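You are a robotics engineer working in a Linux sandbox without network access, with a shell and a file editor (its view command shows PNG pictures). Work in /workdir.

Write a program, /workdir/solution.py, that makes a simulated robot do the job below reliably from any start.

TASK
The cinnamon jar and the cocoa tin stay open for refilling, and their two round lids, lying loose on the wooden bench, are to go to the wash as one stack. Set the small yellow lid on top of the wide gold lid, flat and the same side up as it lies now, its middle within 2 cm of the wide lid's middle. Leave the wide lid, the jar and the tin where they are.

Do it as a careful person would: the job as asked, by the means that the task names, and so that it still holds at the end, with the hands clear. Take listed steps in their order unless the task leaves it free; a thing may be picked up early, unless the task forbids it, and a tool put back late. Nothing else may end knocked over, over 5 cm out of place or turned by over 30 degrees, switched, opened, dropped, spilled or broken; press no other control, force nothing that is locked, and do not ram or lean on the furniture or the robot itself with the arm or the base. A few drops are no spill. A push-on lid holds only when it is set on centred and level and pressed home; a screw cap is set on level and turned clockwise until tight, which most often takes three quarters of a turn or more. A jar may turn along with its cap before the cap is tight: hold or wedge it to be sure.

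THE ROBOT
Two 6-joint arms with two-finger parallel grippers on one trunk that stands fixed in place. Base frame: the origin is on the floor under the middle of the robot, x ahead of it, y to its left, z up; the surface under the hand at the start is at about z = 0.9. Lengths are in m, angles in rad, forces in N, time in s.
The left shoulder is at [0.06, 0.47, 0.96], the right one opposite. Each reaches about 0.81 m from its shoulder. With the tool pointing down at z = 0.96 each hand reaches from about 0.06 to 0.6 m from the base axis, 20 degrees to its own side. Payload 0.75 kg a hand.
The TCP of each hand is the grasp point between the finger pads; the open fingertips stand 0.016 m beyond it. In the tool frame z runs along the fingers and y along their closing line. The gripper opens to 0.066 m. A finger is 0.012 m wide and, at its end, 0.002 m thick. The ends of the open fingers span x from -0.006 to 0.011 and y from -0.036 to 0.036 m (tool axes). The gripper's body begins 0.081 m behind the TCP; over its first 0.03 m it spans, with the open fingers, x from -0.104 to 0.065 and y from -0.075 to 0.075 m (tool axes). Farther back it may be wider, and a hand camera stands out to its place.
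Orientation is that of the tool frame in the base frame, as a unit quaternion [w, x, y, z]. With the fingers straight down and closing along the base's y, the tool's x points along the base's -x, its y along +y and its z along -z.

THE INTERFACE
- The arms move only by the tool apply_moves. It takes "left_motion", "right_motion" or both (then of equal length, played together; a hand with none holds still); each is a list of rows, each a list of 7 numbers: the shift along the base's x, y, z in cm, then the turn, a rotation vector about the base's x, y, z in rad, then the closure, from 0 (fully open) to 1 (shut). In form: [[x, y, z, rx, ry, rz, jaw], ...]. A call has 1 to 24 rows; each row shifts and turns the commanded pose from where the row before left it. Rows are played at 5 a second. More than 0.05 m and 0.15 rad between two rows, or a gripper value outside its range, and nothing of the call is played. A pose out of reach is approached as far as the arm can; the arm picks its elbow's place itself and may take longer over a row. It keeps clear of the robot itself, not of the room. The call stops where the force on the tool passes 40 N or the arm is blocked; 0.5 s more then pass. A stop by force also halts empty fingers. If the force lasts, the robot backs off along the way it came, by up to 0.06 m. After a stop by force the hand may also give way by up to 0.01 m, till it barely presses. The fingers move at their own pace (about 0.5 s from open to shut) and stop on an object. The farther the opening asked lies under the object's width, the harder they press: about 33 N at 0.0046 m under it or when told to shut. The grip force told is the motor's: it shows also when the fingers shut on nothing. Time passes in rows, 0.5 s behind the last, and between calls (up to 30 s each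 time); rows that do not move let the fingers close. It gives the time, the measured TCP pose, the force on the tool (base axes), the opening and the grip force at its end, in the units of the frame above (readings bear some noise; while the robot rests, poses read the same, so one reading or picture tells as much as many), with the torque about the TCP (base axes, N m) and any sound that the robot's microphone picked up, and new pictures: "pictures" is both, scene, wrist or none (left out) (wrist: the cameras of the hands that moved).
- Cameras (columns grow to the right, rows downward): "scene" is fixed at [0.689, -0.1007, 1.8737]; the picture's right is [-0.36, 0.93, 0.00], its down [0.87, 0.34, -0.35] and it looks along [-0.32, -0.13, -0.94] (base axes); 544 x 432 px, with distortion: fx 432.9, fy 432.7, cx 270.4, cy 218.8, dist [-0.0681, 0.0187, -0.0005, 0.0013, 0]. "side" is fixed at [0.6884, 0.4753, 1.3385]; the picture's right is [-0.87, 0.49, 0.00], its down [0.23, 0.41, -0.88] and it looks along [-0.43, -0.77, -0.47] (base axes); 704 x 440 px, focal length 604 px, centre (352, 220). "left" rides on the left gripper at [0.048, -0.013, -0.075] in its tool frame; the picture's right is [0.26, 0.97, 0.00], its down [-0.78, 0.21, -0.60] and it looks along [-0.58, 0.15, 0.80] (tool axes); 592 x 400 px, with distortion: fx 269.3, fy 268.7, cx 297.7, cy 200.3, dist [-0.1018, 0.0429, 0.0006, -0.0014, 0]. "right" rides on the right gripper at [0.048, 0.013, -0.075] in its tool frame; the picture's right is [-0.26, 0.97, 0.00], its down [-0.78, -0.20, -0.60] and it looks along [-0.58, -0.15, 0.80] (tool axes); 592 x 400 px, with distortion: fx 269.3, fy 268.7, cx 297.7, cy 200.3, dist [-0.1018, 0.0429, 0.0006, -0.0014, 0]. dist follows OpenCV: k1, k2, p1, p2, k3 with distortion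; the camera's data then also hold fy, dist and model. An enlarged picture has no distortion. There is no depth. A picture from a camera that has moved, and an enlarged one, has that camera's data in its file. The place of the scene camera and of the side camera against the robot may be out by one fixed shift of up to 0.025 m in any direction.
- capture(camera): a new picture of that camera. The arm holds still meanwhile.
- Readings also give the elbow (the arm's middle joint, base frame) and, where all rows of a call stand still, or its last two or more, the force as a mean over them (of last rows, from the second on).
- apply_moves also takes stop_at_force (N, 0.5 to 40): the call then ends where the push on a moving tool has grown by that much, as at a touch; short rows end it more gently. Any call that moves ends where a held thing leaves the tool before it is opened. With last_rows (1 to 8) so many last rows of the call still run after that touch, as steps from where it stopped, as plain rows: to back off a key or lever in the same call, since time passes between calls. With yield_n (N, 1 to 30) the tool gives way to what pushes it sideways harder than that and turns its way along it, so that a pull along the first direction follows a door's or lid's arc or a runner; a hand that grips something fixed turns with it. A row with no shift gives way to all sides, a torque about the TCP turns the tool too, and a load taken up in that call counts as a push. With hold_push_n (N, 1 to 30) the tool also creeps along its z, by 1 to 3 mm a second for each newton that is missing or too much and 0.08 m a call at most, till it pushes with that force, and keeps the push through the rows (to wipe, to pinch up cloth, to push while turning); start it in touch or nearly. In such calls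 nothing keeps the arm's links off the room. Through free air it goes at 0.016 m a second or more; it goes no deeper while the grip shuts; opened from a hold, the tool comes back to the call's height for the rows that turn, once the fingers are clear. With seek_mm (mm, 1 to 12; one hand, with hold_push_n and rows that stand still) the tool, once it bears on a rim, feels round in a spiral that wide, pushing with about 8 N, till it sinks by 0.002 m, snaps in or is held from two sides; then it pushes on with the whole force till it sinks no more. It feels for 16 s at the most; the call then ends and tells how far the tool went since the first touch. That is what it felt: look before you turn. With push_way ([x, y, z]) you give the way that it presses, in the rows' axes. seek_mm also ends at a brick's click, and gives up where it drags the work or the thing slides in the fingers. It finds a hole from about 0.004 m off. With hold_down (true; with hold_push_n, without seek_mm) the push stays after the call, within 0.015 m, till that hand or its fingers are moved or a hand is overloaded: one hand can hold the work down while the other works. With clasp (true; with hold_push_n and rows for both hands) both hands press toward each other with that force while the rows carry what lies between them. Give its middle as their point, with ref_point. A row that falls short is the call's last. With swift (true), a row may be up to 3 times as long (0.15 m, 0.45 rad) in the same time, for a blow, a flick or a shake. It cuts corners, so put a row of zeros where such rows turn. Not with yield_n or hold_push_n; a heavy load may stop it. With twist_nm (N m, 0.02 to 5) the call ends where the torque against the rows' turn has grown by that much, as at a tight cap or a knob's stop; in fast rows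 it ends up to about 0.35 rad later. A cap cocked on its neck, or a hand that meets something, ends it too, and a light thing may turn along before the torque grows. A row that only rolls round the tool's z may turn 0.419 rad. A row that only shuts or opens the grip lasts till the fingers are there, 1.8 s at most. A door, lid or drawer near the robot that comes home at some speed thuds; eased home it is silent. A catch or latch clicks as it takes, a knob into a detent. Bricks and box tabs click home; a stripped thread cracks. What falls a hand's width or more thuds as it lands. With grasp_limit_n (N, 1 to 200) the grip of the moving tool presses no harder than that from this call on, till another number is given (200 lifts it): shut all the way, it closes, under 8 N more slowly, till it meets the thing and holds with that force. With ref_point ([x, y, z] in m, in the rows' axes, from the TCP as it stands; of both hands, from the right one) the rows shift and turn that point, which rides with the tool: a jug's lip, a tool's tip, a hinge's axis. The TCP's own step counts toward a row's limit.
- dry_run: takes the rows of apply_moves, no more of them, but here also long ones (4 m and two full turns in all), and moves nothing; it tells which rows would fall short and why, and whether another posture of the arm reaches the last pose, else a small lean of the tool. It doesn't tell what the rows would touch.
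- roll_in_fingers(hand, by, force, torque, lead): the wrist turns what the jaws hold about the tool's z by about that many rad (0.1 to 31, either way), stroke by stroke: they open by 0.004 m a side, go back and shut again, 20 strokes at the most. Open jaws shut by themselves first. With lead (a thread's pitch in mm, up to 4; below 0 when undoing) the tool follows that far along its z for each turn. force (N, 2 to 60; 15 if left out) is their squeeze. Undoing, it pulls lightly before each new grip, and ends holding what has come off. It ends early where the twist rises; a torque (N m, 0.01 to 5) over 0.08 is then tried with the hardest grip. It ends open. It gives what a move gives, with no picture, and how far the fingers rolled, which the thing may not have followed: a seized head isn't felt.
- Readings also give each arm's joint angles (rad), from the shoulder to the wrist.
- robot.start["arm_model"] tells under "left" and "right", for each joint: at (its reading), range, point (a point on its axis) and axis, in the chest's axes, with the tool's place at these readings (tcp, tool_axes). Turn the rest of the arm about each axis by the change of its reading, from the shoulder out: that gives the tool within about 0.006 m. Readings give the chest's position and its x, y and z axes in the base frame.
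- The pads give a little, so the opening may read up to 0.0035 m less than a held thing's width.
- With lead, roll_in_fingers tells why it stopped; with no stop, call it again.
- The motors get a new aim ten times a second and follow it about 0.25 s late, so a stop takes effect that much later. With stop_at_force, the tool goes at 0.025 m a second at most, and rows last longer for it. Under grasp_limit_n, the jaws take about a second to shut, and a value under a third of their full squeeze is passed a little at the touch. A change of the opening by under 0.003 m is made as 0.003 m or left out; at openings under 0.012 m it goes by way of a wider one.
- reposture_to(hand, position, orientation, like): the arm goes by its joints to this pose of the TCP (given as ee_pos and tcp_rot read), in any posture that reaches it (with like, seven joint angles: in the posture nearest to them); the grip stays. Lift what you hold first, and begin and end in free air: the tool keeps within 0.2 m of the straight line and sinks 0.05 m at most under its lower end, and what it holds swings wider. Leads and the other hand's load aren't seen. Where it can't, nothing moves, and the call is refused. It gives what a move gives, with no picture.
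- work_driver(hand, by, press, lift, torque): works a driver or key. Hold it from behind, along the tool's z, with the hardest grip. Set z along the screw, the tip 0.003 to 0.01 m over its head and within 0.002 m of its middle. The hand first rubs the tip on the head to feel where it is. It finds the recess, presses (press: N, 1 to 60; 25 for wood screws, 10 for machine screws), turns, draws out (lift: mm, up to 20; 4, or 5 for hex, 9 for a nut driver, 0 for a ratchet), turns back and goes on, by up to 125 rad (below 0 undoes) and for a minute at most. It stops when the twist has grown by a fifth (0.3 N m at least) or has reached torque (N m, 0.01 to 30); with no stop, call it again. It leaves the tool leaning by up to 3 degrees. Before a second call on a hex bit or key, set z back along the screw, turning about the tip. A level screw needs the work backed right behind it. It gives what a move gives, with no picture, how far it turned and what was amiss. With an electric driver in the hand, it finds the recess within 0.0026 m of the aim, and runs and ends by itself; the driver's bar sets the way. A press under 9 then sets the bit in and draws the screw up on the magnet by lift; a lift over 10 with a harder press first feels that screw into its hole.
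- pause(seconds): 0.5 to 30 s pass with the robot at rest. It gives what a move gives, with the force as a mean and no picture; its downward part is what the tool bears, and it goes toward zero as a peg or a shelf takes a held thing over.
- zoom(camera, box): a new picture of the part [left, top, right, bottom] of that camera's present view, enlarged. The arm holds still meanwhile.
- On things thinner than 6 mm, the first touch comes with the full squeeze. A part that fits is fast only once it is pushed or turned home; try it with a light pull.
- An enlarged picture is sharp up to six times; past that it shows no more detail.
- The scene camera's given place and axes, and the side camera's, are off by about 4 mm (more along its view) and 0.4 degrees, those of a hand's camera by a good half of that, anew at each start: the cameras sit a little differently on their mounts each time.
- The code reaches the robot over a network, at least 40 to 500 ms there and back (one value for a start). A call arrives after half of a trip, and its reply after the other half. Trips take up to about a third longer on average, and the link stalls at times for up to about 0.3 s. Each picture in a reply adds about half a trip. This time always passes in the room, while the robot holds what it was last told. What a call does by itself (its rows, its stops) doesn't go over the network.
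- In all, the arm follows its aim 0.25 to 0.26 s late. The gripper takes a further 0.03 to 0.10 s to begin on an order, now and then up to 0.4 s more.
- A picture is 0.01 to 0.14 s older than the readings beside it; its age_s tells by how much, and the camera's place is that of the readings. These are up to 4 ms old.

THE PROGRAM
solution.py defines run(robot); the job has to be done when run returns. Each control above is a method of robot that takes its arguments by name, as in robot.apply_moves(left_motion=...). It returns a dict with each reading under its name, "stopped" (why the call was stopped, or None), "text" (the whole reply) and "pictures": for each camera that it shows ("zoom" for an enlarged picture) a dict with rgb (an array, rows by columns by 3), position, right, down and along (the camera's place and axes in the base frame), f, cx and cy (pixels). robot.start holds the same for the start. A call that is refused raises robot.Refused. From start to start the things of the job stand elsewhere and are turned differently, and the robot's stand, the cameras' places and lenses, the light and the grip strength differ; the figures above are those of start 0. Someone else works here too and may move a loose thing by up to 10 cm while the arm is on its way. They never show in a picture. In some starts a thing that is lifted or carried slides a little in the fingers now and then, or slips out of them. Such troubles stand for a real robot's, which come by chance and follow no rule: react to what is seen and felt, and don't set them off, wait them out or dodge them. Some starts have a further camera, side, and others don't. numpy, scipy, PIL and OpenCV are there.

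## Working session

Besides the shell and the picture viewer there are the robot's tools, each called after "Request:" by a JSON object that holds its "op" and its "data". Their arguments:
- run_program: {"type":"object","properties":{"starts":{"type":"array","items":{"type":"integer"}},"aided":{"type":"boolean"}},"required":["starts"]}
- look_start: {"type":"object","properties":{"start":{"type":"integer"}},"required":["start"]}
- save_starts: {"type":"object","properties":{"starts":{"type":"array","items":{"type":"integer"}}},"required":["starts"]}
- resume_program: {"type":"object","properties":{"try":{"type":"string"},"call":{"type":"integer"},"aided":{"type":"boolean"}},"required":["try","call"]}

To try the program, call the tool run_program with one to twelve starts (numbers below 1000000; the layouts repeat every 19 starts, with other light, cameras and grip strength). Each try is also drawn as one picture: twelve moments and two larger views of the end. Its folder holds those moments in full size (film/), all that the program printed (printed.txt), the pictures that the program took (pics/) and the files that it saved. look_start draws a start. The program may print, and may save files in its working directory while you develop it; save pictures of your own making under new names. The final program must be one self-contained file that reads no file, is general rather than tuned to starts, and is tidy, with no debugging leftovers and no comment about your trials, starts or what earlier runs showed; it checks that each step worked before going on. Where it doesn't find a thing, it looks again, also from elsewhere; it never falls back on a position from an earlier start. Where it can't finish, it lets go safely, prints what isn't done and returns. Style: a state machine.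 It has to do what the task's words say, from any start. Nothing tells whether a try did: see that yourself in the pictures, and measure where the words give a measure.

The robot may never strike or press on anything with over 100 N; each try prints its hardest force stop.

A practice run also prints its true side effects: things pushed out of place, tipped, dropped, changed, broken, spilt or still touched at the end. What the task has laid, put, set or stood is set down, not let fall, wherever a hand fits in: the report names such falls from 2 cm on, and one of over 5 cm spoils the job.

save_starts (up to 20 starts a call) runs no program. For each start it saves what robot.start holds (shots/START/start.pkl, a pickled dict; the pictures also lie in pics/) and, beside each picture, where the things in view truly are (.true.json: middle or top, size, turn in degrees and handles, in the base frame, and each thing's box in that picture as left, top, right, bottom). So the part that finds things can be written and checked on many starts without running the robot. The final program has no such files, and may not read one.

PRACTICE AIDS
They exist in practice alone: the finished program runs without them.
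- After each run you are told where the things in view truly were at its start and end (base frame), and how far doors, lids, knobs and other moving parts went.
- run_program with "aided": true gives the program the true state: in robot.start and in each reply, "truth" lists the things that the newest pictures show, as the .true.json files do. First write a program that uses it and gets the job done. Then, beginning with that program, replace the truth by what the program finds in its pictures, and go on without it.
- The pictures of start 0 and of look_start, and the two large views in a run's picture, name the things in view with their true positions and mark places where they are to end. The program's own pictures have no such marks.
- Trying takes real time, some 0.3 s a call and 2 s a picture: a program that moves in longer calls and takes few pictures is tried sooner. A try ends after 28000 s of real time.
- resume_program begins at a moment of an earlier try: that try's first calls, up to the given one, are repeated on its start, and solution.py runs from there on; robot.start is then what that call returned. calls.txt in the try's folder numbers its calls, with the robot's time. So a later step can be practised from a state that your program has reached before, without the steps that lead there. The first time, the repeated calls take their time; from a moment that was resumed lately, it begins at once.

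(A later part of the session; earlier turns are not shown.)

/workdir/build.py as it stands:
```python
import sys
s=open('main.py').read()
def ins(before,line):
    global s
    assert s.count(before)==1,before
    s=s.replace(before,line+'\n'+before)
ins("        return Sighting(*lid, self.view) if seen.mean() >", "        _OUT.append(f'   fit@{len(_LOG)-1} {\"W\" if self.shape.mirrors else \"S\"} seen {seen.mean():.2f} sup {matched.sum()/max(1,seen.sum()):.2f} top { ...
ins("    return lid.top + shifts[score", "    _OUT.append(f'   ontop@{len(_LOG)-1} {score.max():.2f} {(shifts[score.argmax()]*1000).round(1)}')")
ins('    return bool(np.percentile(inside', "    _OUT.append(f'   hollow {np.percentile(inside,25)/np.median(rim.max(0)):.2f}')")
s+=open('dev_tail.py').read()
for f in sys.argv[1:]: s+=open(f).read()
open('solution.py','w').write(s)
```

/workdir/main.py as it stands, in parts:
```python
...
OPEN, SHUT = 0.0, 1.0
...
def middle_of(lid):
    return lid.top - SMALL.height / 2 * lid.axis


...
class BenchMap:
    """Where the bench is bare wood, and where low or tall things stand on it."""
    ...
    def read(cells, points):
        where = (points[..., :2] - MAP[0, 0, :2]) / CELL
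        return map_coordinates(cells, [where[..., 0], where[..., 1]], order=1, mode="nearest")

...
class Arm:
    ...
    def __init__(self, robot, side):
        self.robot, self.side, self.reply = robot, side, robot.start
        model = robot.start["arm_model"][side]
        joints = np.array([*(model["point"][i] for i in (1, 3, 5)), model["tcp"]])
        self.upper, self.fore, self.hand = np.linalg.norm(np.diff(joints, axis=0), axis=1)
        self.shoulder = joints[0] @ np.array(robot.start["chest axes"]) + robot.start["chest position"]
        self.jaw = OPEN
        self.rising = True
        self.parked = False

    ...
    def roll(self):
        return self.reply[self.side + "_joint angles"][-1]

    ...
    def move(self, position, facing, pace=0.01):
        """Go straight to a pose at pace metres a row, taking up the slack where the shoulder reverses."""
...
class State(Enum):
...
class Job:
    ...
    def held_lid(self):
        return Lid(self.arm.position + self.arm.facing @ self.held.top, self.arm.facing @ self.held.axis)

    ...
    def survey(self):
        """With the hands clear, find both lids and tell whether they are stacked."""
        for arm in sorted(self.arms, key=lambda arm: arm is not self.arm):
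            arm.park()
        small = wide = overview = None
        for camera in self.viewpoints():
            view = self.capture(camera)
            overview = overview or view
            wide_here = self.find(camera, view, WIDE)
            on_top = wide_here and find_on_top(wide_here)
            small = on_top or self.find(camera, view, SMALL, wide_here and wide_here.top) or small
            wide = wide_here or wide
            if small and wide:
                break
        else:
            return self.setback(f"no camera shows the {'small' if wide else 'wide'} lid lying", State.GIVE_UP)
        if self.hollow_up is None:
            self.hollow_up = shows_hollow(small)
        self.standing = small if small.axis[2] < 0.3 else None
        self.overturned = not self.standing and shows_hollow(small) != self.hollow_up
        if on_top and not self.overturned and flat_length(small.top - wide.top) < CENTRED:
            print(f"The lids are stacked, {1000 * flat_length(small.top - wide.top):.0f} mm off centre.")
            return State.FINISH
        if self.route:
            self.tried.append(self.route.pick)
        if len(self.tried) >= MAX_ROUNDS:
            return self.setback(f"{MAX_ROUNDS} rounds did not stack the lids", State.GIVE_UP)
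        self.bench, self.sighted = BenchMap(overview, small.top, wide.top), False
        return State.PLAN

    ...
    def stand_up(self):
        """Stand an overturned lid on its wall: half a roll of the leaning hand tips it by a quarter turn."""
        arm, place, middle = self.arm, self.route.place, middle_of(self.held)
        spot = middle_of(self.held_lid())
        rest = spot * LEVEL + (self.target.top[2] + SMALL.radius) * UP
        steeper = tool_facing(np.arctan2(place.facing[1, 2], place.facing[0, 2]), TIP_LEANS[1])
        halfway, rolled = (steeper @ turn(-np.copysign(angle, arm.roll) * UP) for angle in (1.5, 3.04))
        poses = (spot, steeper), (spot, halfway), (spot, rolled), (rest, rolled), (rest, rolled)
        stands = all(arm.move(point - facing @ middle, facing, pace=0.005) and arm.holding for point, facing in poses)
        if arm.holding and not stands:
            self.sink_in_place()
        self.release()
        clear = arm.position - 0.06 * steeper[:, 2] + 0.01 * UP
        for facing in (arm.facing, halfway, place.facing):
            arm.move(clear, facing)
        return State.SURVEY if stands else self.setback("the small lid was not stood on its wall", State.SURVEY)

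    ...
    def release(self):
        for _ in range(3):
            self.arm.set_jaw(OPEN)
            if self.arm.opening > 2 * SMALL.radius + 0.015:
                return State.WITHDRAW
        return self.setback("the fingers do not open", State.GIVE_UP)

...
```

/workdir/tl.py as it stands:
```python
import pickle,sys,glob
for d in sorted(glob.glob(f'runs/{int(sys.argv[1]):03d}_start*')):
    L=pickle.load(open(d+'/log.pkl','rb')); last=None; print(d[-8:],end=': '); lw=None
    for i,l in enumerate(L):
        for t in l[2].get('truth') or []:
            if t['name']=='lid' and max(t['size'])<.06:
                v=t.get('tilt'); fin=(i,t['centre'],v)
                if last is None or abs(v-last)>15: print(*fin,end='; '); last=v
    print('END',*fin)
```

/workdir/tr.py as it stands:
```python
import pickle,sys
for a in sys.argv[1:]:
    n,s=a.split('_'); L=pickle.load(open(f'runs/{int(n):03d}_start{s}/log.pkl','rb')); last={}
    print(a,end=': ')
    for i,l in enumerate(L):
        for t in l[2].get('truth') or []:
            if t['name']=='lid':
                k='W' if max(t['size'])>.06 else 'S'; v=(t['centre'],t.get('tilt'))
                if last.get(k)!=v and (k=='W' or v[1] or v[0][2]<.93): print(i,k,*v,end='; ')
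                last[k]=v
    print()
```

```bash
cd /workdir && python3 tl.py 15; python3 tr.py 15_21 | cut -c1-900; grep -h "hollow\|^ small\|lean\|^[A-Z]" runs/015_start21/out.txt | tr '\n' ' ' | cut -c1-1800; echo; grep -h "hollow\|^ small\|lean\|^[A-Z]" runs/015_start26/out.txt | tr '\n' ' ' | cut -c1-2200; echo; grep -A12 "^STAND_UP" runs/014_start24/out.txt | cut -c1-120; python3 tr.py 14_24 | cut -c300-900
```

```text
_start19: 0 [0.5, -0.14, 0.909] 0; END 85 [0.581, 0.035, 0.927] 0
_start20: 0 [0.45, -0.14, 0.909] 0; 40 [0.519, -0.03, 0.916] 24; 77 [0.531, 0.03, 0.927] 0; END 84 [0.531, 0.03, 0.927] 0
_start21: 0 [0.45, -0.09, 0.909] 0; 40 [0.433, 0.017, 0.909] 180; 82 [0.453, -0.019, 0.943] 124; 83 [0.457, -0.017, 0.942] 96; 103 [0.452, -0.011, 0.92] 79; 104 [0.441, 0.002, 0.909] 0; END 151 [0.529, 0.081, 0.927] 0
_start24: 0 [0.45, -0.14, 0.909] 0; 41 [0.504, -0.027, 0.916] 24; 77 [0.527, 0.028, 0.927] 0; END 84 [0.527, 0.028, 0.927] 0
_start26: 0 [0.5, -0.09, 0.909] 0; 41 [0.507, 0.168, 0.909] 180; 82 [0.457, 0.011, 0.952] 118; 83 [0.463, 0.02, 0.942] 88; 86 [0.487, 0.001, 0.909] 180; 120 [0.455, -0.027, 0.95] 117; 121 [0.457, -0.026, 0.943] 86; 143 [0.414, -0.005, 0.909] 0; END 193 [0.581, 0.081, 0.927] 0
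_start28: 0 [0.45, -0.14, 0.909] 0; 41 [0.504, -0.014, 0.919] 37; 78 [0.53, 0.034, 0.927] 0; END 85 [0.53, 0.034, 0.927] 0
15_21: 0 S [0.45, -0.09, 0.909] 0; 0 W [0.53, 0.08, 0.909] 0; 26 S [0.453, -0.088, 0.909] 0; 29 S [0.473, -0.035, 0.941] 1; 30 S [0.473, -0.034, 0.942] 1; 32 S [0.498, 0.018, 0.951] 2; 35 S [0.517, 0.075, 0.952] 3; 38 S [0.485, 0.049, 0.955] 3; 39 S [0.484, 0.045, 0.949] 3; 40 S [0.433, 0.017, 0.909] 180; 75 S [0.434, 0.017, 0.909] 180; 76 S [0.433, 0.019, 0.935] 179; 77 S [0.436, 0.018, 0.945] 180; 79 S [0.451, -0.022, 0.949] 177; 81 S [0.455, -0.02, 0.949] 175; 82 S [0.453, -0.019, 0.943] 124; 83 S [0.457, -0.017, 0.942] 96; 84 S [0.456, -0.018, 0.926] 93; 85 S [0.456, -0.017, 0.924] 93; 86 S [0.454, -0.015, 0.92] 90; 102 S [0.454, -0.014, 0.919] 89; 103 S [0.452, -0.011, 0.92] 79; 104 S [0.441, 0.002, 0.909] 0; 129 S [0.443, 0.003, 0.909] 0; 130 S [0.442, 0.004, 0.932] 1; 131 S [0.444, 0.003, 0.946] 1; 133 S [0.479, 0.039, 0.959] 2; 134 S [0.479, 0.039, 0.96] 2; 135 S [0.48, 0.039, 0.
SURVEY    hollow 0.96    hollow 0.96  small [ 0.454 -0.085  0.919] wide [0.534 0.083 0.918] PLAN  left lean 37 cost 1.81 (0.09 1.02) to [0.534 0.083 0.937] off [0. 0. 0.] cpu 0.0 REACH PLAN  left lean 37 cost 1.21 (0.19 1.02) to [0.534 0.083 0.937] off [-0.003 -0.009  0.001] cpu 0.0 REACH ALIGN GRIP LIFT CARRY RELEASE WITHDRAW SURVEY    hollow 0.46  small [0.438 0.021 0.919] wide [0.534 0.083 0.918] PLAN  left lean 49 cost 2.32 (1.11 0.51) to [ 0.47  -0.03   0.919] off [-0.001 -0.005  0.001] cpu 0.1 REACH SURVEY    hollow 0.46  small [0.438 0.021 0.919] wide [0.534 0.083 0.918] PLAN  left lean 49 cost 2.35 (1.14 0.51) to [ 0.47  -0.03   0.919] off [-0.001 -0.005  0.001] cpu 0.1 REACH PLAN  left lean 49 cost 1.76 (1.25 0.51) to [ 0.47  -0.03   0.919] off [-0.009 -0.004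 -0.   ] cpu 0.1 REACH ALIGN GRIP LIFT CARRY STAND_UP RELEASE SURVEY  small [ 0.465 -0.017  0.919] wide [0.534 0.083 0.918] PLAN  left lean 25 cost 0.70 (0.00 0.00) to [ 0.465 -0.017  0.919] off [-0.005 -0.002 -0.002] cpu 0.0 REACH TOPPLE    hollow 0.50 WITHDRAW SURVEY    hollow 0.96  small [0.445 0.006 0.919] wide [0.534 0.083 0.918] PLAN  left lean 28 cost 1.63 (0.00 0.93) to [0.534 0.083 0.937] off [-0.005 -0.002 -0.002] cpu 0.1 REACH PLAN  left lean 31 cost 0.93 (0.00 0.93) to [0.534 0.083 0.937] off [-0.004 -0.008 -0.   ] cpu 0.1 REACH ALIGN GRIP LIFT CARRY LOWER SET_DOWN RELEASE WITHDRAW SURVEY    hollow 0.98  small [0.445 0.006 0.919] wide [0.534 0.083 0.918] FINISH 

SURVEY    hollow 0.97    hollow 0.97  small [ 0.507 -0.082  0.919] wide [0.586 0.087 0.918] PLAN  left lean 46 cost 1.51 (0.41 0.41) to [0.586 0.087 0.937] off [0. 0. 0.] cpu 0.0 REACH PLAN  left lean 43 cost 0.75 (0.45 0.30) to [0.586 0.087 0.937] off [-0.006 -0.005 -0.013] cpu 0.0 REACH ALIGN GRIP LIFT CARRY RELEASE WITHDRAW SURVEY    hollow 0.56  small [0.513 0.174 0.919] wide [0.586 0.087 0.918] PLAN  left lean 49 cost 3.63 (2.09 0.84) to [0.47  0.01  0.919] off [-0.005 -0.009 -0.01 ] cpu 0.1 REACH PLAN  left lean 49 cost 2.24 (1.69 0.55) to [0.47  0.01  0.919] off [ 0.004 -0.003  0.004] cpu 0.1 REACH ALIGN GRIP LIFT CARRY STAND_UP RELEASE SURVEY    hollow 0.56  small [0.494 0.009 0.919] wide [0.586 0.087 0.918] PLAN  left lean 49 cost 1.72 (0.51 0.51) to [ 0.47  -0.03   0.919] off [-0.002 -0.008 -0.007] cpu 0.0 REACH PLAN  left lean 49 cost 1.15 (0.64 0.51) to [ 0.47  -0.03   0.919] off [-0.009 -0.003 -0.009] cpu 0.0 REACH ALIGN GRIP LIFT CARRY STAND_UP RELEASE SURVEY  small [ 0.462 -0.032  0.919] wide [0.586 0.087 0.918] PLAN  left lean 28 cost 0.70 (0.00 0.00) to [ 0.462 -0.032  0.919] off [-0.011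 -0.014 -0.01 ] cpu 0.0 REACH TOPPLE    hollow 0.49 WITHDRAW SURVEY    hollow 0.95  small [0.421 0.003 0.919] wide [0.586 0.087 0.918] PLAN  left lean 31 cost 0.70 (0.00 0.00) to [0.586 0.087 0.937] off [-0.011 -0.014 -0.01 ] cpu 0.0 REACH PLAN  left lean 31 cost 0.00 (0.00 0.00) to [0.586 0.087 0.937] off [-0.002  0.001 -0.008] cpu 0.0 REACH ALIGN GRIP LIFT CARRY LOWER SET_DOWN RELEASE WITHDRAW SURVEY    hollow 0.96  small [0.421 0.003 0.919] wide [0.586 0.087 0.918] FINISH 

STAND_UP
  75 left t106.4 p[0.4075, -0.025, 0.9605] F20 w0.0383   err [-2.7  3.   5.3] spare 106
  76 left t110.3 p[0.4125, -0.0226, 0.9557] F12 w0.0383   err [-0.9 -0.2  1.4] spare 103
  77 left t113.2 p[0.4132, -0.0213, 0.953] F20 w0.0383   err [ 4.3 -1.   3.1] spare 103
  78 left t114.1 p[0.4153, -0.0196, 0.9509] F19 w0.0383   err [ 6.4  0.7 30.7] spare 103
  79 left t115.0 p[0.4175, -0.0195, 0.9495] F21 w0.0383   err [ 8.6  0.8 29.3] spare 102
RELEASE
  80 left t116.7 p[0.4182, -0.0207, 0.9506] F11 w0.066  
  81 left t119.2 p[0.3915, 0.0002, 1.0037] F21 w0.066   err [ 4.5 -4.3 -1.5] spare 113
  82 left t122.3 p[0.3853, 0.0043, 1.0045] F21 w0.066   err [-1.7 -0.2 -0.7] spare 119
  83 left t126.5 p[0.3869, 0.0041, 1.0057] F21 w0.066   err [-0.1 -0.4  0.5] spare 137
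SURVEY
  84 left t128.2 p[0.388, 0.0023, 1.1045] F10 w0.066   err [ 1.1 -1.8 -5.5] spare 87
949] 2; 41 S [0.475, -0.072, 0.909] 180; 66 S [0.476, -0.072, 0.909] 180; 67 S [0.476, -0.073, 0.93] 179; 68 S [0.476, -0.073, 0.948] 180; 70 S [0.448, -0.054, 0.952] 178; 73 S [0.412, -0.031, 0.947] 176; 75 S [0.41, -0.029, 0.953] 171; 76 S [0.415, -0.029, 0.949] 118; 77 S [0.417, -0.027, 0.947] 93; 78 S [0.419, -0.026, 0.946] 93; 79 S [0.421, -0.026, 0.944] 93; 80 S [0.406, 0.005, 0.909] 0; 106 S [0.407, 0.006, 0.909] 0; 107 S [0.407, 0.006, 0.934] 1; 110 S [0.463, 0.022, 0.955] 3; 111 S [0.463, 0.022, 0.954] 3; 112 S [0.463, 0.022, 0.955] 3; 113 S [0.516, 0.04, 0.945] 4; 116 S [0.528, 0.035,
```

```bash
cd /workdir && python3 - <<'E'
import pickle,numpy as np
for r,idx in (('014_start24',range(75,80)),('015_start26',range(81,86)),('015_start26',range(119,124)),('015_start21',range(81,86)),('014_start25',range(75,80))):
    L=pickle.load(open(f'runs/{r}/log.pkl','rb'))
    for i in idx:
        h='left' if 'left_motion' in L[i][1] else 'right'
        print(r,i,h,L[i][2][h+'_joint angles'],L[i][2][h+'_ee_pos'][2],L[i][2]['stopped'])
print(L[0][2]['arm_model']['left']['range'])
L=pickle.load(open(f'runs/014_start24/log.pkl','rb'))
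print(L[78][2]['text'][:700])
E
grep -B8 -A1 "^SURVEY" runs/015_start21/out.txt | sed -n 14,26p | cut -c1-120
```

```text
014_start24 75 left [1.037, 0.478, 0.0, 1.398, -0.429, 0.604, 0.63] 0.9605 None
014_start24 76 left [1.03, 0.494, 0.0, 1.382, -0.433, 0.623, 2.126] 0.9557 None
014_start24 77 left [1.021, 0.497, 0.0, 1.379, -0.393, 0.625, 3.047] 0.953 None
014_start24 78 left [1.011, 0.499, 0.0, 1.379, -0.356, 0.621, 3.047] 0.9509 None
014_start24 79 left [1.002, 0.504, 0.0, 1.372, -0.326, 0.621, 3.047] 0.9495 None
015_start26 81 left [0.869, 0.452, 0.0, 1.463, -0.031, 0.497, 0.045] 0.9538 None
015_start26 82 left [0.862, 0.459, 0.0, 1.447, -0.066, 0.522, 1.573] 0.9533 None
015_start26 83 left [0.848, 0.459, 0.0, 1.491, -0.021, 0.49, 3.054] 0.9389 None
015_start26 84 left [0.843, 0.457, 0.0, 1.553, 0.007, 0.384, 3.042] 0.928 None
015_start26 85 left [0.846, 0.463, 0.0, 1.557, -0.024, 0.377, 3.063] 0.9253 None
015_start26 119 left [0.915, 0.543, 0.0, 1.299, -0.017, 0.562, 0.023] 0.9583 None
015_start26 120 left [0.899, 0.557, 0.0, 1.288, -0.035, 0.579, 1.524] 0.9508 None
015_start26 121 left [0.904, 0.559, 0.0, 1.318, -0.023, 0.56, 3.058] 0.9406 None
015_start26 122 left [0.901, 0.562, 0.0, 1.388, -0.01, 0.443, 3.061] 0.9245 None
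015_start26 123 left [0.901, 0.572, 0.0, 1.396, -0.019, 0.428, 3.063] 0.9167 None
015_start21 81 left [0.89, 0.529, 0.0, 1.3, 0.005, 0.579, -0.007] 0.9639 None
015_start21 82 left [0.894, 0.531, 0.0, 1.318, 0.035, 0.586, -1.527] 0.9547 None
015_start21 83 left [0.88, 0.531, 0.0, 1.328, 0.04, 0.59, -3.044] 0.95 None
015_start21 84 left [0.885, 0.531, 0.0, 1.407, 0.014, 0.461, -3.067] 0.9341 None
015_start21 85 left [0.887, 0.531, 0.0, 1.417, 0.005, 0.447, -3.061] 0.9318 None
014_start25 75 right [1.044, 0.408, 0.0, 1.504, -0.459, 0.578, 0.668] 0.9627 None
014_start25 76 right [1.031, 0.419, 0.0, 1.484, -0.391, 0.597, -0.899] 0.9598 None
014_start25 77 right [1.021, 0.422, 0.0, 1.482, -0.38, 0.581, -2.454] 0.9604 None
014_start25 78 right [1.025, 0.443, 0.0, 1.546, -0.504, 0.496, -2.32] 0.9357 None
014_start25 79 right [1.03, 0.445, 0.0, 1.56, -0.531, 0.483, -2.295] 0.9313 None
[[-3.05433, 3.05433], [-1.81514, 1.22173], [0.0, 0.0], [0.03491, 3.10669], [-3.05433, 3.05433], [-1.8326, 2.19911], [-3.05433, 3.05433]]
time_s: 114.1
left_ee_pos: [0.4153, -0.0196, 0.9509]
left_tcp_rot: [0.008, 0.741, -0.578, 0.342]
left_force: [-9.5, 16.3, -1.0]
left_torque: [0.42, 0.0, -0.08]
left_grip_width: 0.0383
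left_gripper_force: 19.1
left_joint angles: [1.011, 0.499, 0.0, 1.379, -0.356, 0.621, 3.047]
left_elbow: [0.164, 0.304, 1.195]
left hand out of reach, approached as far as the arm can: row 1 (row 1: joint 6 at its end (1 is at the shoulder); short by 0.004 m and 0.052 rad)
right_ee_pos: [0.2674, -0.4211, 1.1409]
right_tcp_rot: [0.0, -0.115, 0.993, -0.003]
right_force: [3.2, 1.1, 0.8]
right_torque: [-0.07, 0.1, -0.05]
right_grip_width: 0.066
right_gripper_force: 0.2
right_joint angles: [0.237, -0.443, 0.0, 1.73,
--
   hollow 0.46
 small [0.438 0.021 0.919] wide [0.534 0.083 0.918]
PLAN
 left lean 49 cost 2.32 (1.11 0.51) to [ 0.47  -0.03   0.919] off [-0.001 -0.005  0.001] cpu 0.1
REACH
  49 left t86.3 p[0.2694, 0.4206, 1.1397] F6 w0.0661   err [-0.8  0.  -0.2] spare 169
  50 left t90.1 p[0.3626, 0.0483, 1.0998] F18 w0.0661   err [  1.3   4.1 -10.2] spare 114
  51 left t92.0 p[0.362, 0.0413, 1.0094] F7 w0.0661   err [ 0.7 -2.9  6.2] spare 162
SURVEY
  53 left t94.8 p[0.3621, 0.0391, 1.0969] F9 w0.0661   err [  0.1  -2.2 -13.1] spare 116
--
  83 left t150.9 p[0.4509, -0.0093, 0.95] F12 w0.0383   err [-0.3 -1.1 -7.3] spare 94
```

```bash
cd /workdir && python3 - <<'E'
import pickle,numpy as np
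m=pickle.load(open('shots/0/start.pkl','rb'))['arm_model']
for h in m:
    if h in('left','right'): print(h,m[h]['axis'][-1],m[h]['tool_axes'],np.array(m[h]['tcp'])-m[h]['point'][5])
s=open('main.py').read()
def rep(a,b,n=1):
    global s
    assert s.count(a)==n,(a,s.count(a))
    s=s.replace(a,b)
rep('''        self.jaw = OPEN
        self.rising''','''        self.roll_sense = np.sign((joints[3] - joints[2]) @ model["axis"][-1])
        self.jaw = OPEN
        self.rising''')
rep('''        return self.reply[self.side + "_joint angles"][-1]''','''        return self.roll_sense * self.reply[self.side + "_joint angles"][-1]''')
rep("(1.5, 3.04)","(1.45, 2.9)")
rep('''        stands = all(arm.move(point - facing @ middle, facing, pace=0.005) and arm.holding for point, facing in poses)
''','''        moved = all(arm.move(point - facing @ middle, facing, pace=0.005) and arm.holding for point, facing in poses)
        stands = moved and middle_of(self.held_lid())[2] < rest[2] + 0.008
''')
open('main.py','w').write(s)
E
python3 mkfault.py 21=drop,-45,-36 24=drop,-24,-55 26=drop,-40,42 25=drop,-55,-15 22=drop,-52,-20 && python3 build.py x_fault.py && python3 -c "import solution; print('ok')"
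```

```text
left [0.0057, -0.0096, 0.9999] [[-1.0, 0.0021, 0.0049], [0.0021, 1.0, 0.0096], [-0.0049, 0.0096, -0.9999]] [-0.001   0.0019 -0.1998]
right [-0.0244, 0.0256, -0.9994] [[-0.9997, 0.0014, 0.0236], [0.002, 0.9997, 0.0256], [-0.0236, 0.0256, -0.9994]] [-0.0048  0.0051 -0.1997]
ok
```

Request:
{"op": "run_program", "data": {"starts": [21,22,24,25,26], "aided": true}}

```text
start 21: the program ran to its end; ended at 148 s after 87 calls; force stops 0; side effects: none; picture: runs/016_start21/film.png
truly, at the start (base frame, m): lid middle [0.45, -0.09, 0.909], turned -90.0 degrees; lid middle [0.53, 0.08, 0.909], turned -90.0 degrees; cinnamon jar middle [0.476, 0.224, 0.95], turned 85.0 degrees; cinnamon roll middle [0.461, -0.399, 0.931]; cocoa tin middle [0.628, -0.245, 0.963], turned 91.0 degrees; kitchen scale tare button middle [0.647, -0.11, 0.919], slid to -0.0 (shut 0.0, open 0.002); utensil drawer middle [0.521, 0.1, 0.765], slid to 0.0 (shut 0.0, open 0.38); cinnamon roll middle [0.594, -0.397, 0.932]; cinnamon roll middle [0.469, -0.518, 0.93]
truly, at the end (base frame, m): lid middle [0.531, 0.081, 0.927], turned -7.0 degrees; lid middle [0.531, 0.08, 0.909], turned -90.0 degrees; cinnamon roll middle [0.461, -0.399, 0.931]; cinnamon roll middle [0.469, -0.518, 0.93]; cinnamon jar middle [0.476, 0.224, 0.95], turned 85.0 degrees; cinnamon roll middle [0.465, -0.645, 0.932]; cinnamon roll middle [0.594, -0.397, 0.932]; cinnamon roll middle [0.592, -0.518, 0.929]; cocoa tin middle [0.628, -0.245, 0.963], turned 91.0 degrees; cinnamon roll middle [0.599, -0.632, 0.933]; cinnamon roll middle [0.455, -0.767, 0.929]
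truly, parts that move: kitchen scale tare button slides from 0 (shut) to 2 (open) mm: -0 at the start, -0 to -0 on the way, -0 at the end; utensil drawer slides from 0 (shut) to 380 (open) mm: 0 at the start, 0 to 0 on the way, 0 at the end; induction plate heat dial turns from 210 (shut) to 0 (open) degrees: 210 at the start, 210 to 210 on the way, 210 at the end
The lids are stacked, 2 mm off centre.

start 22: the program ran to its end; ended at 139 s after 84 calls; force stops 0; side effects: none; picture: runs/016_start22/film.png
truly, at the start (base frame, m): lid middle [0.4, -0.14, 0.909], turned -90.0 degrees; lid middle [0.48, 0.03, 0.909], turned -90.0 degrees; cinnamon jar middle [0.359, 0.191, 0.95], turned -21.0 degrees; cocoa tin middle [0.566, -0.27, 0.963], turned -48.0 degrees; cinnamon roll middle [0.411, -0.449, 0.931]; kitchen scale tare button middle [0.597, -0.159, 0.919], slid to -0.0 (shut 0.0, open 0.002); cinnamon roll middle [0.544, -0.446, 0.932]; utensil drawer middle [0.471, 0.05, 0.765], slid to 0.0 (shut 0.0, open 0.38); kitchen scale middle [0.68, -0.1, 0.909], turned -87.0 degrees; cinnamon roll middle [0.419, -0.568, 0.93]; cinnamon roll middle [0.542, -0.568, 0.929]; cinnamon roll middle [0.687, -0.443, 0.931]; dinner plate middle [0.685, 0.155, 0.912], turned -90.0 degrees
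truly, at the end (base frame, m): lid middle [0.474, 0.025, 0.927], turned -114.0 degrees; lid middle [0.48, 0.03, 0.909], turned -90.0 degrees; cinnamon roll middle [0.411, -0.449, 0.931]; cinnamon roll middle [0.419, -0.568, 0.93]; cinnamon jar middle [0.359, 0.191, 0.95], turned -21.0 degrees; cinnamon roll middle [0.544, -0.446, 0.932]; cinnamon roll middle [0.415, -0.695, 0.932]; cinnamon roll middle [0.542, -0.568, 0.929]; cocoa tin middle [0.566, -0.27, 0.963], turned -48.0 degrees; dial middle [0.59, 0.55, 0.948], turned to 0.0 degrees (shut 0.0, open 355.0); kitchen timer middle [0.59, 0.55, 0.917], turned -80.0 degrees; measuring jug middle [0.64, 0.4, 0.972], turned 110.0 degrees; cinnamon roll middle [0.549, -0.682, 0.933]
truly, parts that move: kitchen scale tare button slides from 0 (shut) to 2 (open) mm: -0 at the start, -0 to -0 on the way, -0 at the end; utensil drawer slides from 0 (shut) to 380 (open) mm: 0 at the start, 0 to 0 on the way, 0 at the end; dial turns from 0 (shut) to 355 (open) degrees: 0 at the start, 0 to 0 on the way, 0 at the end
The lids are stacked, 10 mm off centre.

start 24: the program ran to its end; ended at 234 s after 148 calls; force stops 0; side effects: none; picture: runs/016_start24/film.png
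truly, at the start (base frame, m): lid middle [0.45, -0.14, 0.909], turned -90.0 degrees; lid middle [0.53, 0.03, 0.909], turned -90.0 degrees; cinnamon jar middle [0.421, 0.242, 0.95], turned 0.0 degrees; cinnamon roll middle [0.461, -0.449, 0.931]; kitchen scale tare button middle [0.647, -0.16, 0.919], slid to -0.0 (shut 0.0, open 0.002); utensil drawer middle [0.521, 0.05, 0.765], slid to 0.0 (shut 0.0, open 0.38); cinnamon roll middle [0.594, -0.447, 0.932]
truly, at the end (base frame, m): lid middle [0.531, 0.03, 0.927], turned -67.0 degrees; lid middle [0.53, 0.03, 0.909], turned -90.0 degrees; cinnamon roll middle [0.461, -0.449, 0.931]; cinnamon jar middle [0.421, 0.242, 0.95], turned 0.0 degrees; cinnamon roll middle [0.469, -0.568, 0.93]; cinnamon roll middle [0.594, -0.447, 0.932]; cinnamon roll middle [0.465, -0.695, 0.932]; cinnamon roll middle [0.592, -0.568, 0.929]
truly, parts that move: kitchen scale tare button slides from 0 (shut) to 2 (open) mm: -0 at the start, -0 to -0 on the way, -0 at the end; utensil drawer slides from 0 (shut) to 380 (open) mm: 0 at the start, 0 to 0 on the way, 0 at the end; dial turns from 0 (shut) to 355 (open) degrees: 0 at the start, 0 to 0 on the way, 0 at the end
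The lids are stacked, 1 mm off centre.

start 25: the program ran to its end; ended at 254 s after 138 calls; force stops 0; side effects: none; picture: runs/016_start25/film.png
truly, at the start (base frame, m): lid middle [0.45, -0.09, 0.909], turned -90.0 degrees; lid middle [0.53, 0.08, 0.909], turned -90.0 degrees; cinnamon jar middle [0.495, 0.267, 0.95], turned -175.0 degrees; cocoa tin middle [0.594, -0.219, 0.963], turned -45.0 degrees; cinnamon roll middle [0.461, -0.399, 0.931]; kitchen scale tare button middle [0.647, -0.109, 0.919], slid to -0.0 (shut 0.0, open 0.002); cinnamon roll middle [0.594, -0.396, 0.932]; utensil drawer middle [0.521, 0.1, 0.765], slid to 0.0 (shut 0.0, open 0.38); cinnamon roll middle [0.469, -0.518, 0.93]
truly, at the end (base frame, m): lid middle [0.534, 0.08, 0.927], turned -92.0 degrees; lid middle [0.532, 0.079, 0.909], turned -90.0 degrees; cinnamon roll middle [0.461, -0.399, 0.931]; cinnamon roll middle [0.469, -0.518, 0.93]; cinnamon jar middle [0.495, 0.267, 0.95], turned -175.0 degrees; cinnamon roll middle [0.465, -0.645, 0.932]; cinnamon roll middle [0.594, -0.396, 0.932]; cinnamon roll middle [0.592, -0.518, 0.929]; cocoa tin middle [0.594, -0.219, 0.963], turned -45.0 degrees; cinnamon roll middle [0.599, -0.632, 0.933]; cinnamon roll middle [0.455, -0.767, 0.929]
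truly, parts that move: kitchen scale tare button slides from 0 (shut) to 2 (open) mm: -0 at the start, -0 to -0 on the way, -0 at the end; utensil drawer slides from 0 (shut) to 380 (open) mm: 0 at the start, 0 to 0 on the way, 0 at the end
Setback: the small lid is no longer before the fingers.
Setback: the hand's camera does not show the small lid.
Setback: the hand's camera does not show the small lid.
Setback: the hand's camera does not show the small lid.
The lids are stacked, 3 mm off centre.

start 26: the program ran to its end; ended at 230 s after 157 calls; force stops 0; side effects: none; picture: runs/016_start26/film.png
truly, at the start (base frame, m): lid middle [0.5, -0.09, 0.909], turned -90.0 degrees; lid middle [0.58, 0.08, 0.909], turned -90.0 degrees; cinnamon roll middle [0.511, -0.399, 0.931]; cinnamon roll middle [0.644, -0.396, 0.932]; cinnamon jar middle [0.579, 0.322, 0.95], turned -177.0 degrees; kitchen scale tare button middle [0.697, -0.109, 0.919], slid to -0.0 (shut 0.0, open 0.002); cinnamon roll middle [0.519, -0.518, 0.93]
truly, at the end (base frame, m): lid middle [0.582, 0.082, 0.927], turned 163.0 degrees; lid middle [0.58, 0.08, 0.909], turned -90.0 degrees; cinnamon roll middle [0.511, -0.399, 0.931]; cinnamon roll middle [0.519, -0.518, 0.93]; cinnamon jar middle [0.579, 0.322, 0.95], turned -177.0 degrees; cinnamon roll middle [0.515, -0.645, 0.932]; cinnamon roll middle [0.644, -0.396, 0.932]; cinnamon roll middle [0.642, -0.518, 0.929]
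truly, parts that move: kitchen scale tare button slides from 0 (shut) to 2 (open) mm: -0 at the start, -0 to -0 on the way, -0 at the end; utensil drawer slides from 0 (shut) to 380 (open) mm: 0 at the start, 0 to 0 on the way, 0 at the end
The lids are stacked, 4 mm off centre.
```

```bash
cd /workdir && python3 tl.py 16; grep -h "fit@.* S \|^ small\|lean\|^GRIP" runs/016_start25/out.txt | sed -n 12,60p | cut -c1-125
```

```text
_start21: 0 [0.45, -0.09, 0.909] 0; 40 [0.489, 0.049, 0.919] 37; 80 [0.531, 0.081, 0.927] 0; END 87 [0.531, 0.081, 0.927] 0
_start22: 0 [0.4, -0.14, 0.909] 0; END 84 [0.474, 0.025, 0.927] 0
_start24: 0 [0.45, -0.14, 0.909] 0; 41 [0.482, -0.068, 0.909] 180; 76 [0.412, -0.033, 0.947] 126; 77 [0.414, -0.033, 0.942] 90; 98 [0.372, -0.029, 0.909] 0; END 148 [0.531, 0.03, 0.927] 0
_start25: 0 [0.45, -0.09, 0.909] 0; 40 [0.476, 0.073, 0.918] 34; 131 [0.534, 0.08, 0.927] 0; END 138 [0.534, 0.08, 0.927] 0
_start26: 0 [0.5, -0.09, 0.909] 0; 41 [0.504, 0.169, 0.909] 180; 82 [0.453, 0.016, 0.947] 125; 83 [0.454, 0.02, 0.939] 89; 105 [0.416, 0.039, 0.909] 0; END 157 [0.582, 0.082, 0.927] 0
   fit@48 S seen 1.00 sup 0.82 top [0.4808 0.0921 0.9428] d [-1.2 -9.9 24.1] ax [-35.3  -2. ]
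 small [0.48  0.099 0.927] wide [0.539 0.108 0.918]
 left lean 25 cost 1.49 (0.79 0.00) to [0.539 0.108 0.937] off [-0.013 -0.026  0.004] cpu 0.1
   fit@53 S seen 1.00 sup 0.76 top [0.4751 0.0604 0.919 ] d [  8.3 -13.1 -11.5] ax [-28.4   8.5]
 left lean 25 cost 0.82 (0.82 0.00) to [0.539 0.108 0.937] off [-0.005 -0.039 -0.008] cpu 0.1
   fit@56 S seen 1.00 sup 0.77 top [0.4876 0.0561 0.8955] d [ 12.5  -4.3 -23.5] ax [-30.2  -3.8]
   fit@58 S seen 1.00 sup 0.73 top [0.4653 0.0661 0.9259] d [-22.3  10.   30.4] ax [-31.8   2.9]
   fit@66 S seen 1.00 sup 0.78 top [0.4808 0.0918 0.9431] d [ -1.2 -10.2  24.4] ax [-35.5  -2.6]
 small [0.48  0.099 0.927] wide [0.54  0.106 0.918]
 left lean 25 cost 1.63 (0.93 0.00) to [0.54  0.106 0.937] off [ 0.008 -0.043 -0.031] cpu 0.1
   fit@71 S seen 1.00 sup 0.68 top [0.4689 0.0624 0.9239] d [-18.7   6.4  28.4] ax [-33.    2.1]
   fit@77 S seen 1.00 sup 0.82 top [0.4808 0.0924 0.9419] d [-1.2 -9.6 23.2] ax [-35.4  -2.5]
 small [0.48  0.099 0.927] wide [0.539 0.108 0.918]
 left lean 37 cost 1.92 (1.02 0.19) to [0.539 0.108 0.937] off [ 0.008 -0.043 -0.031] cpu 0.1
   fit@82 S seen 1.00 sup 0.97 top [0.4627 0.0624 0.9246] d [-24.9   6.4  29.2] ax [-28.8   1.1]
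   fit@88 S seen 1.00 sup 0.81 top [0.4808 0.092  0.9429] d [ -1.2 -10.   24.2] ax [-35.4  -2.4]
 small [0.48  0.099 0.927] wide [0.54  0.106 0.918]
 left lean 37 cost 1.87 (1.02 0.15) to [0.54  0.106 0.937] off [ 0.008 -0.043 -0.031] cpu 0.1
   fit@93 S seen 1.00 sup 0.73 top [0.462  0.0634 0.9279] d [-25.6   7.3  32.4] ax [-27.4  -2.6]
   fit@99 S seen 1.00 sup 0.81 top [0.4808 0.0923 0.9422] d [-1.2 -9.7 23.5] ax [-35.4  -2.5]
 small [0.48  0.099 0.927] wide [0.539 0.108 0.918]
 left lean 28 cost 2.34 (1.64 0.00) to [0.539 0.108 0.937] off [ 0.008 -0.043 -0.031] cpu 0.1
   fit@104 S seen 1.00 sup 0.80 top [0.4716 0.064  0.9165] d [-16.    7.9  21. ] ax [-26.8 -21.1]
 left lean 25 cost 1.64 (1.64 0.00) to [0.539 0.108 0.937] off [-0.008 -0.035 -0.01 ] cpu 0.1
   fit@107 S seen 1.00 sup 0.65 top [0.469  0.0621 0.9222] d [-2.6 -1.9  5.6] ax [-35.1   0.4]
   fit@109 S seen 1.00 sup 0.75 top [0.4654 0.0626 0.9261] d [-3.6  0.5  4. ] ax [-37.9  -2.3]
   fit@111 S seen 1.00 sup 0.65 top [0.466  0.064  0.9243] d [ 0.6  1.4 -1.8] ax [-40.1  -0.9]
   fit@113 S seen 1.00 sup 0.74 top [0.4655 0.0649 0.9256] d [-0.5  0.9  1.2] ax [-33.    1.9]
   fit@115 S seen 1.00 sup 0.71 top [0.4654 0.0652 0.9258] d [-0.2  0.3  0.2] ax [-31.7   1.3]
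GRIP
 small [0.48  0.099 0.927] wide [0.539 0.108 0.918]
```

```bash
cd /workdir && python3 - <<'E'
s=open('main.py').read()
def rep(a,b,n=1):
    global s
    assert s.count(a)==n,(a,s.count(a))
    s=s.replace(a,b)
rep('''        self.bench, self.sighted = BenchMap(overview, small.top, wide.top), False
''','''        self.bench = BenchMap(overview, small.top, wide.top)
        self.offset, self.sighted = np.zeros(3), False
''')
open('main.py','w').write(s)
E
python3 -m pyflakes main.py 2>&1 | head; python3 - <<'E'
import ast,re
s=open('/workdir/main.py').read(); t=ast.parse(s)
names=[n.name for n in ast.walk(t) if isinstance(n,(ast.FunctionDef,ast.ClassDef))]+[x.id for n in t.body if isinstance(n,ast.Assign) for x in ast.walk(n.targets[0]) if isinstance(x,ast.Name)]
print([n for n in names if len(re.findall(r'\b'+n+r'\b',s,re.I))<2], len(s.splitlines()))
E
sed -n '/    # ---- states/,/    def align/p' main.py
```

```text
python3.13: No module named pyflakes
[] 1008
    # ---- states

    def survey(self):
        """With the hands clear, find both lids and tell whether they are stacked."""
        for arm in sorted(self.arms, key=lambda arm: arm is not self.arm):
            arm.park()
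        small = wide = overview = None
        for camera in self.viewpoints():
            view = self.capture(camera)
            overview = overview or view
            wide_here = self.find(camera, view, WIDE)
            on_top = wide_here and find_on_top(wide_here)
            small = on_top or self.find(camera, view, SMALL, wide_here and wide_here.top) or small
            wide = wide_here or wide
            if small and wide:
                break
        else:
            return self.setback(f"no camera shows the {'small' if wide else 'wide'} lid lying", State.GIVE_UP)
        if self.hollow_up is None:
            self.hollow_up = shows_hollow(small)
        self.standing = small if small.axis[2] < 0.3 else None
        self.overturned = not self.standing and shows_hollow(small) != self.hollow_up
        if on_top and not self.overturned and flat_length(small.top - wide.top) < CENTRED:
            print(f"The lids are stacked, {1000 * flat_length(small.top - wide.top):.0f} mm off centre.")
            return State.FINISH
        if self.route:
            self.tried.append(self.route.pick)
        if len(self.tried) >= MAX_ROUNDS:
            return self.setback(f"{MAX_ROUNDS} rounds did not stack the lids", State.GIVE_UP)
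        self.bench = BenchMap(overview, small.top, wide.top)
        self.offset, self.sighted = np.zeros(3), False
        return State.PLAN

    def plan(self):
        planner = Planner(self.bench, self.offset, self.tried)
        if self.standing:
            self.route = planner.to_topple(self.arms, self.standing.axis)
        elif self.overturned:
            self.route = planner.to_turn_over(self.arms)
        else:
            self.route = planner.to_stack(self.arms)
        if not self.route:
            return self.setback("a lid lies out of reach", State.GIVE_UP)
        self.arm = self.route.arm
        for arm in self.arms:
            if arm is not self.arm:
                arm.park()
        return State.REACH

    def reach(self):
        """Stand off from the small lid and find it with the hand's camera."""
        facing = self.route.pick.facing
        top = self.bench.small_top + self.offset
        if not self.arm.travel(top - facing @ GRIP_POINT - STANDOFF * facing[:, 2] + 0.015 * UP, facing):
            return self.setback("the hand did not get to the small lid", State.SURVEY)
        if self.bench.outdated(self.capture("scene")):
            return self.setback("something on the bench has moved", State.SURVEY)
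        if self.standing:
            return State.TOPPLE
        self.target = self.sight_small(postures(top, self.bench.wide_top + self.offset), 0.045)
        if not self.target:
            return self.setback("the hand's camera does not show the small lid", State.SURVEY)
        self.offset = self.target.top - self.bench.small_top
        if self.sighted:
            return State.ALIGN
        self.sighted = True
        return State.PLAN

    def align(self):
```

```bash
cd /workdir && python3 - <<'E'
s=open('main.py').read()
a='''        self.release()
        clear = arm.position'''
assert s.count(a)==1
s=s.replace(a,'''        if self.release() is State.GIVE_UP:
            return State.GIVE_UP
        clear = arm.position''')
open('main.py','w').write(s)
import random
random.seed(7); r=list(range(19)); random.shuffle(r)
print([19*random.randrange(10,52000)+k for k in r+r[:5]])
E
cp main.py solution.py && python3 -c "import solution; print('ok')" && grep -n "open(\|pickle\|truth\|_OUT" solution.py
```

```text
[113137, 686339, 528807, 73794, 704280, 154343, 278176, 785425, 781451, 726132, 77221, 718803, 729304, 494127, 61936, 275463, 58190, 693333, 166013, 360802, 522084, 179815, 673453, 146858]
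ok
```

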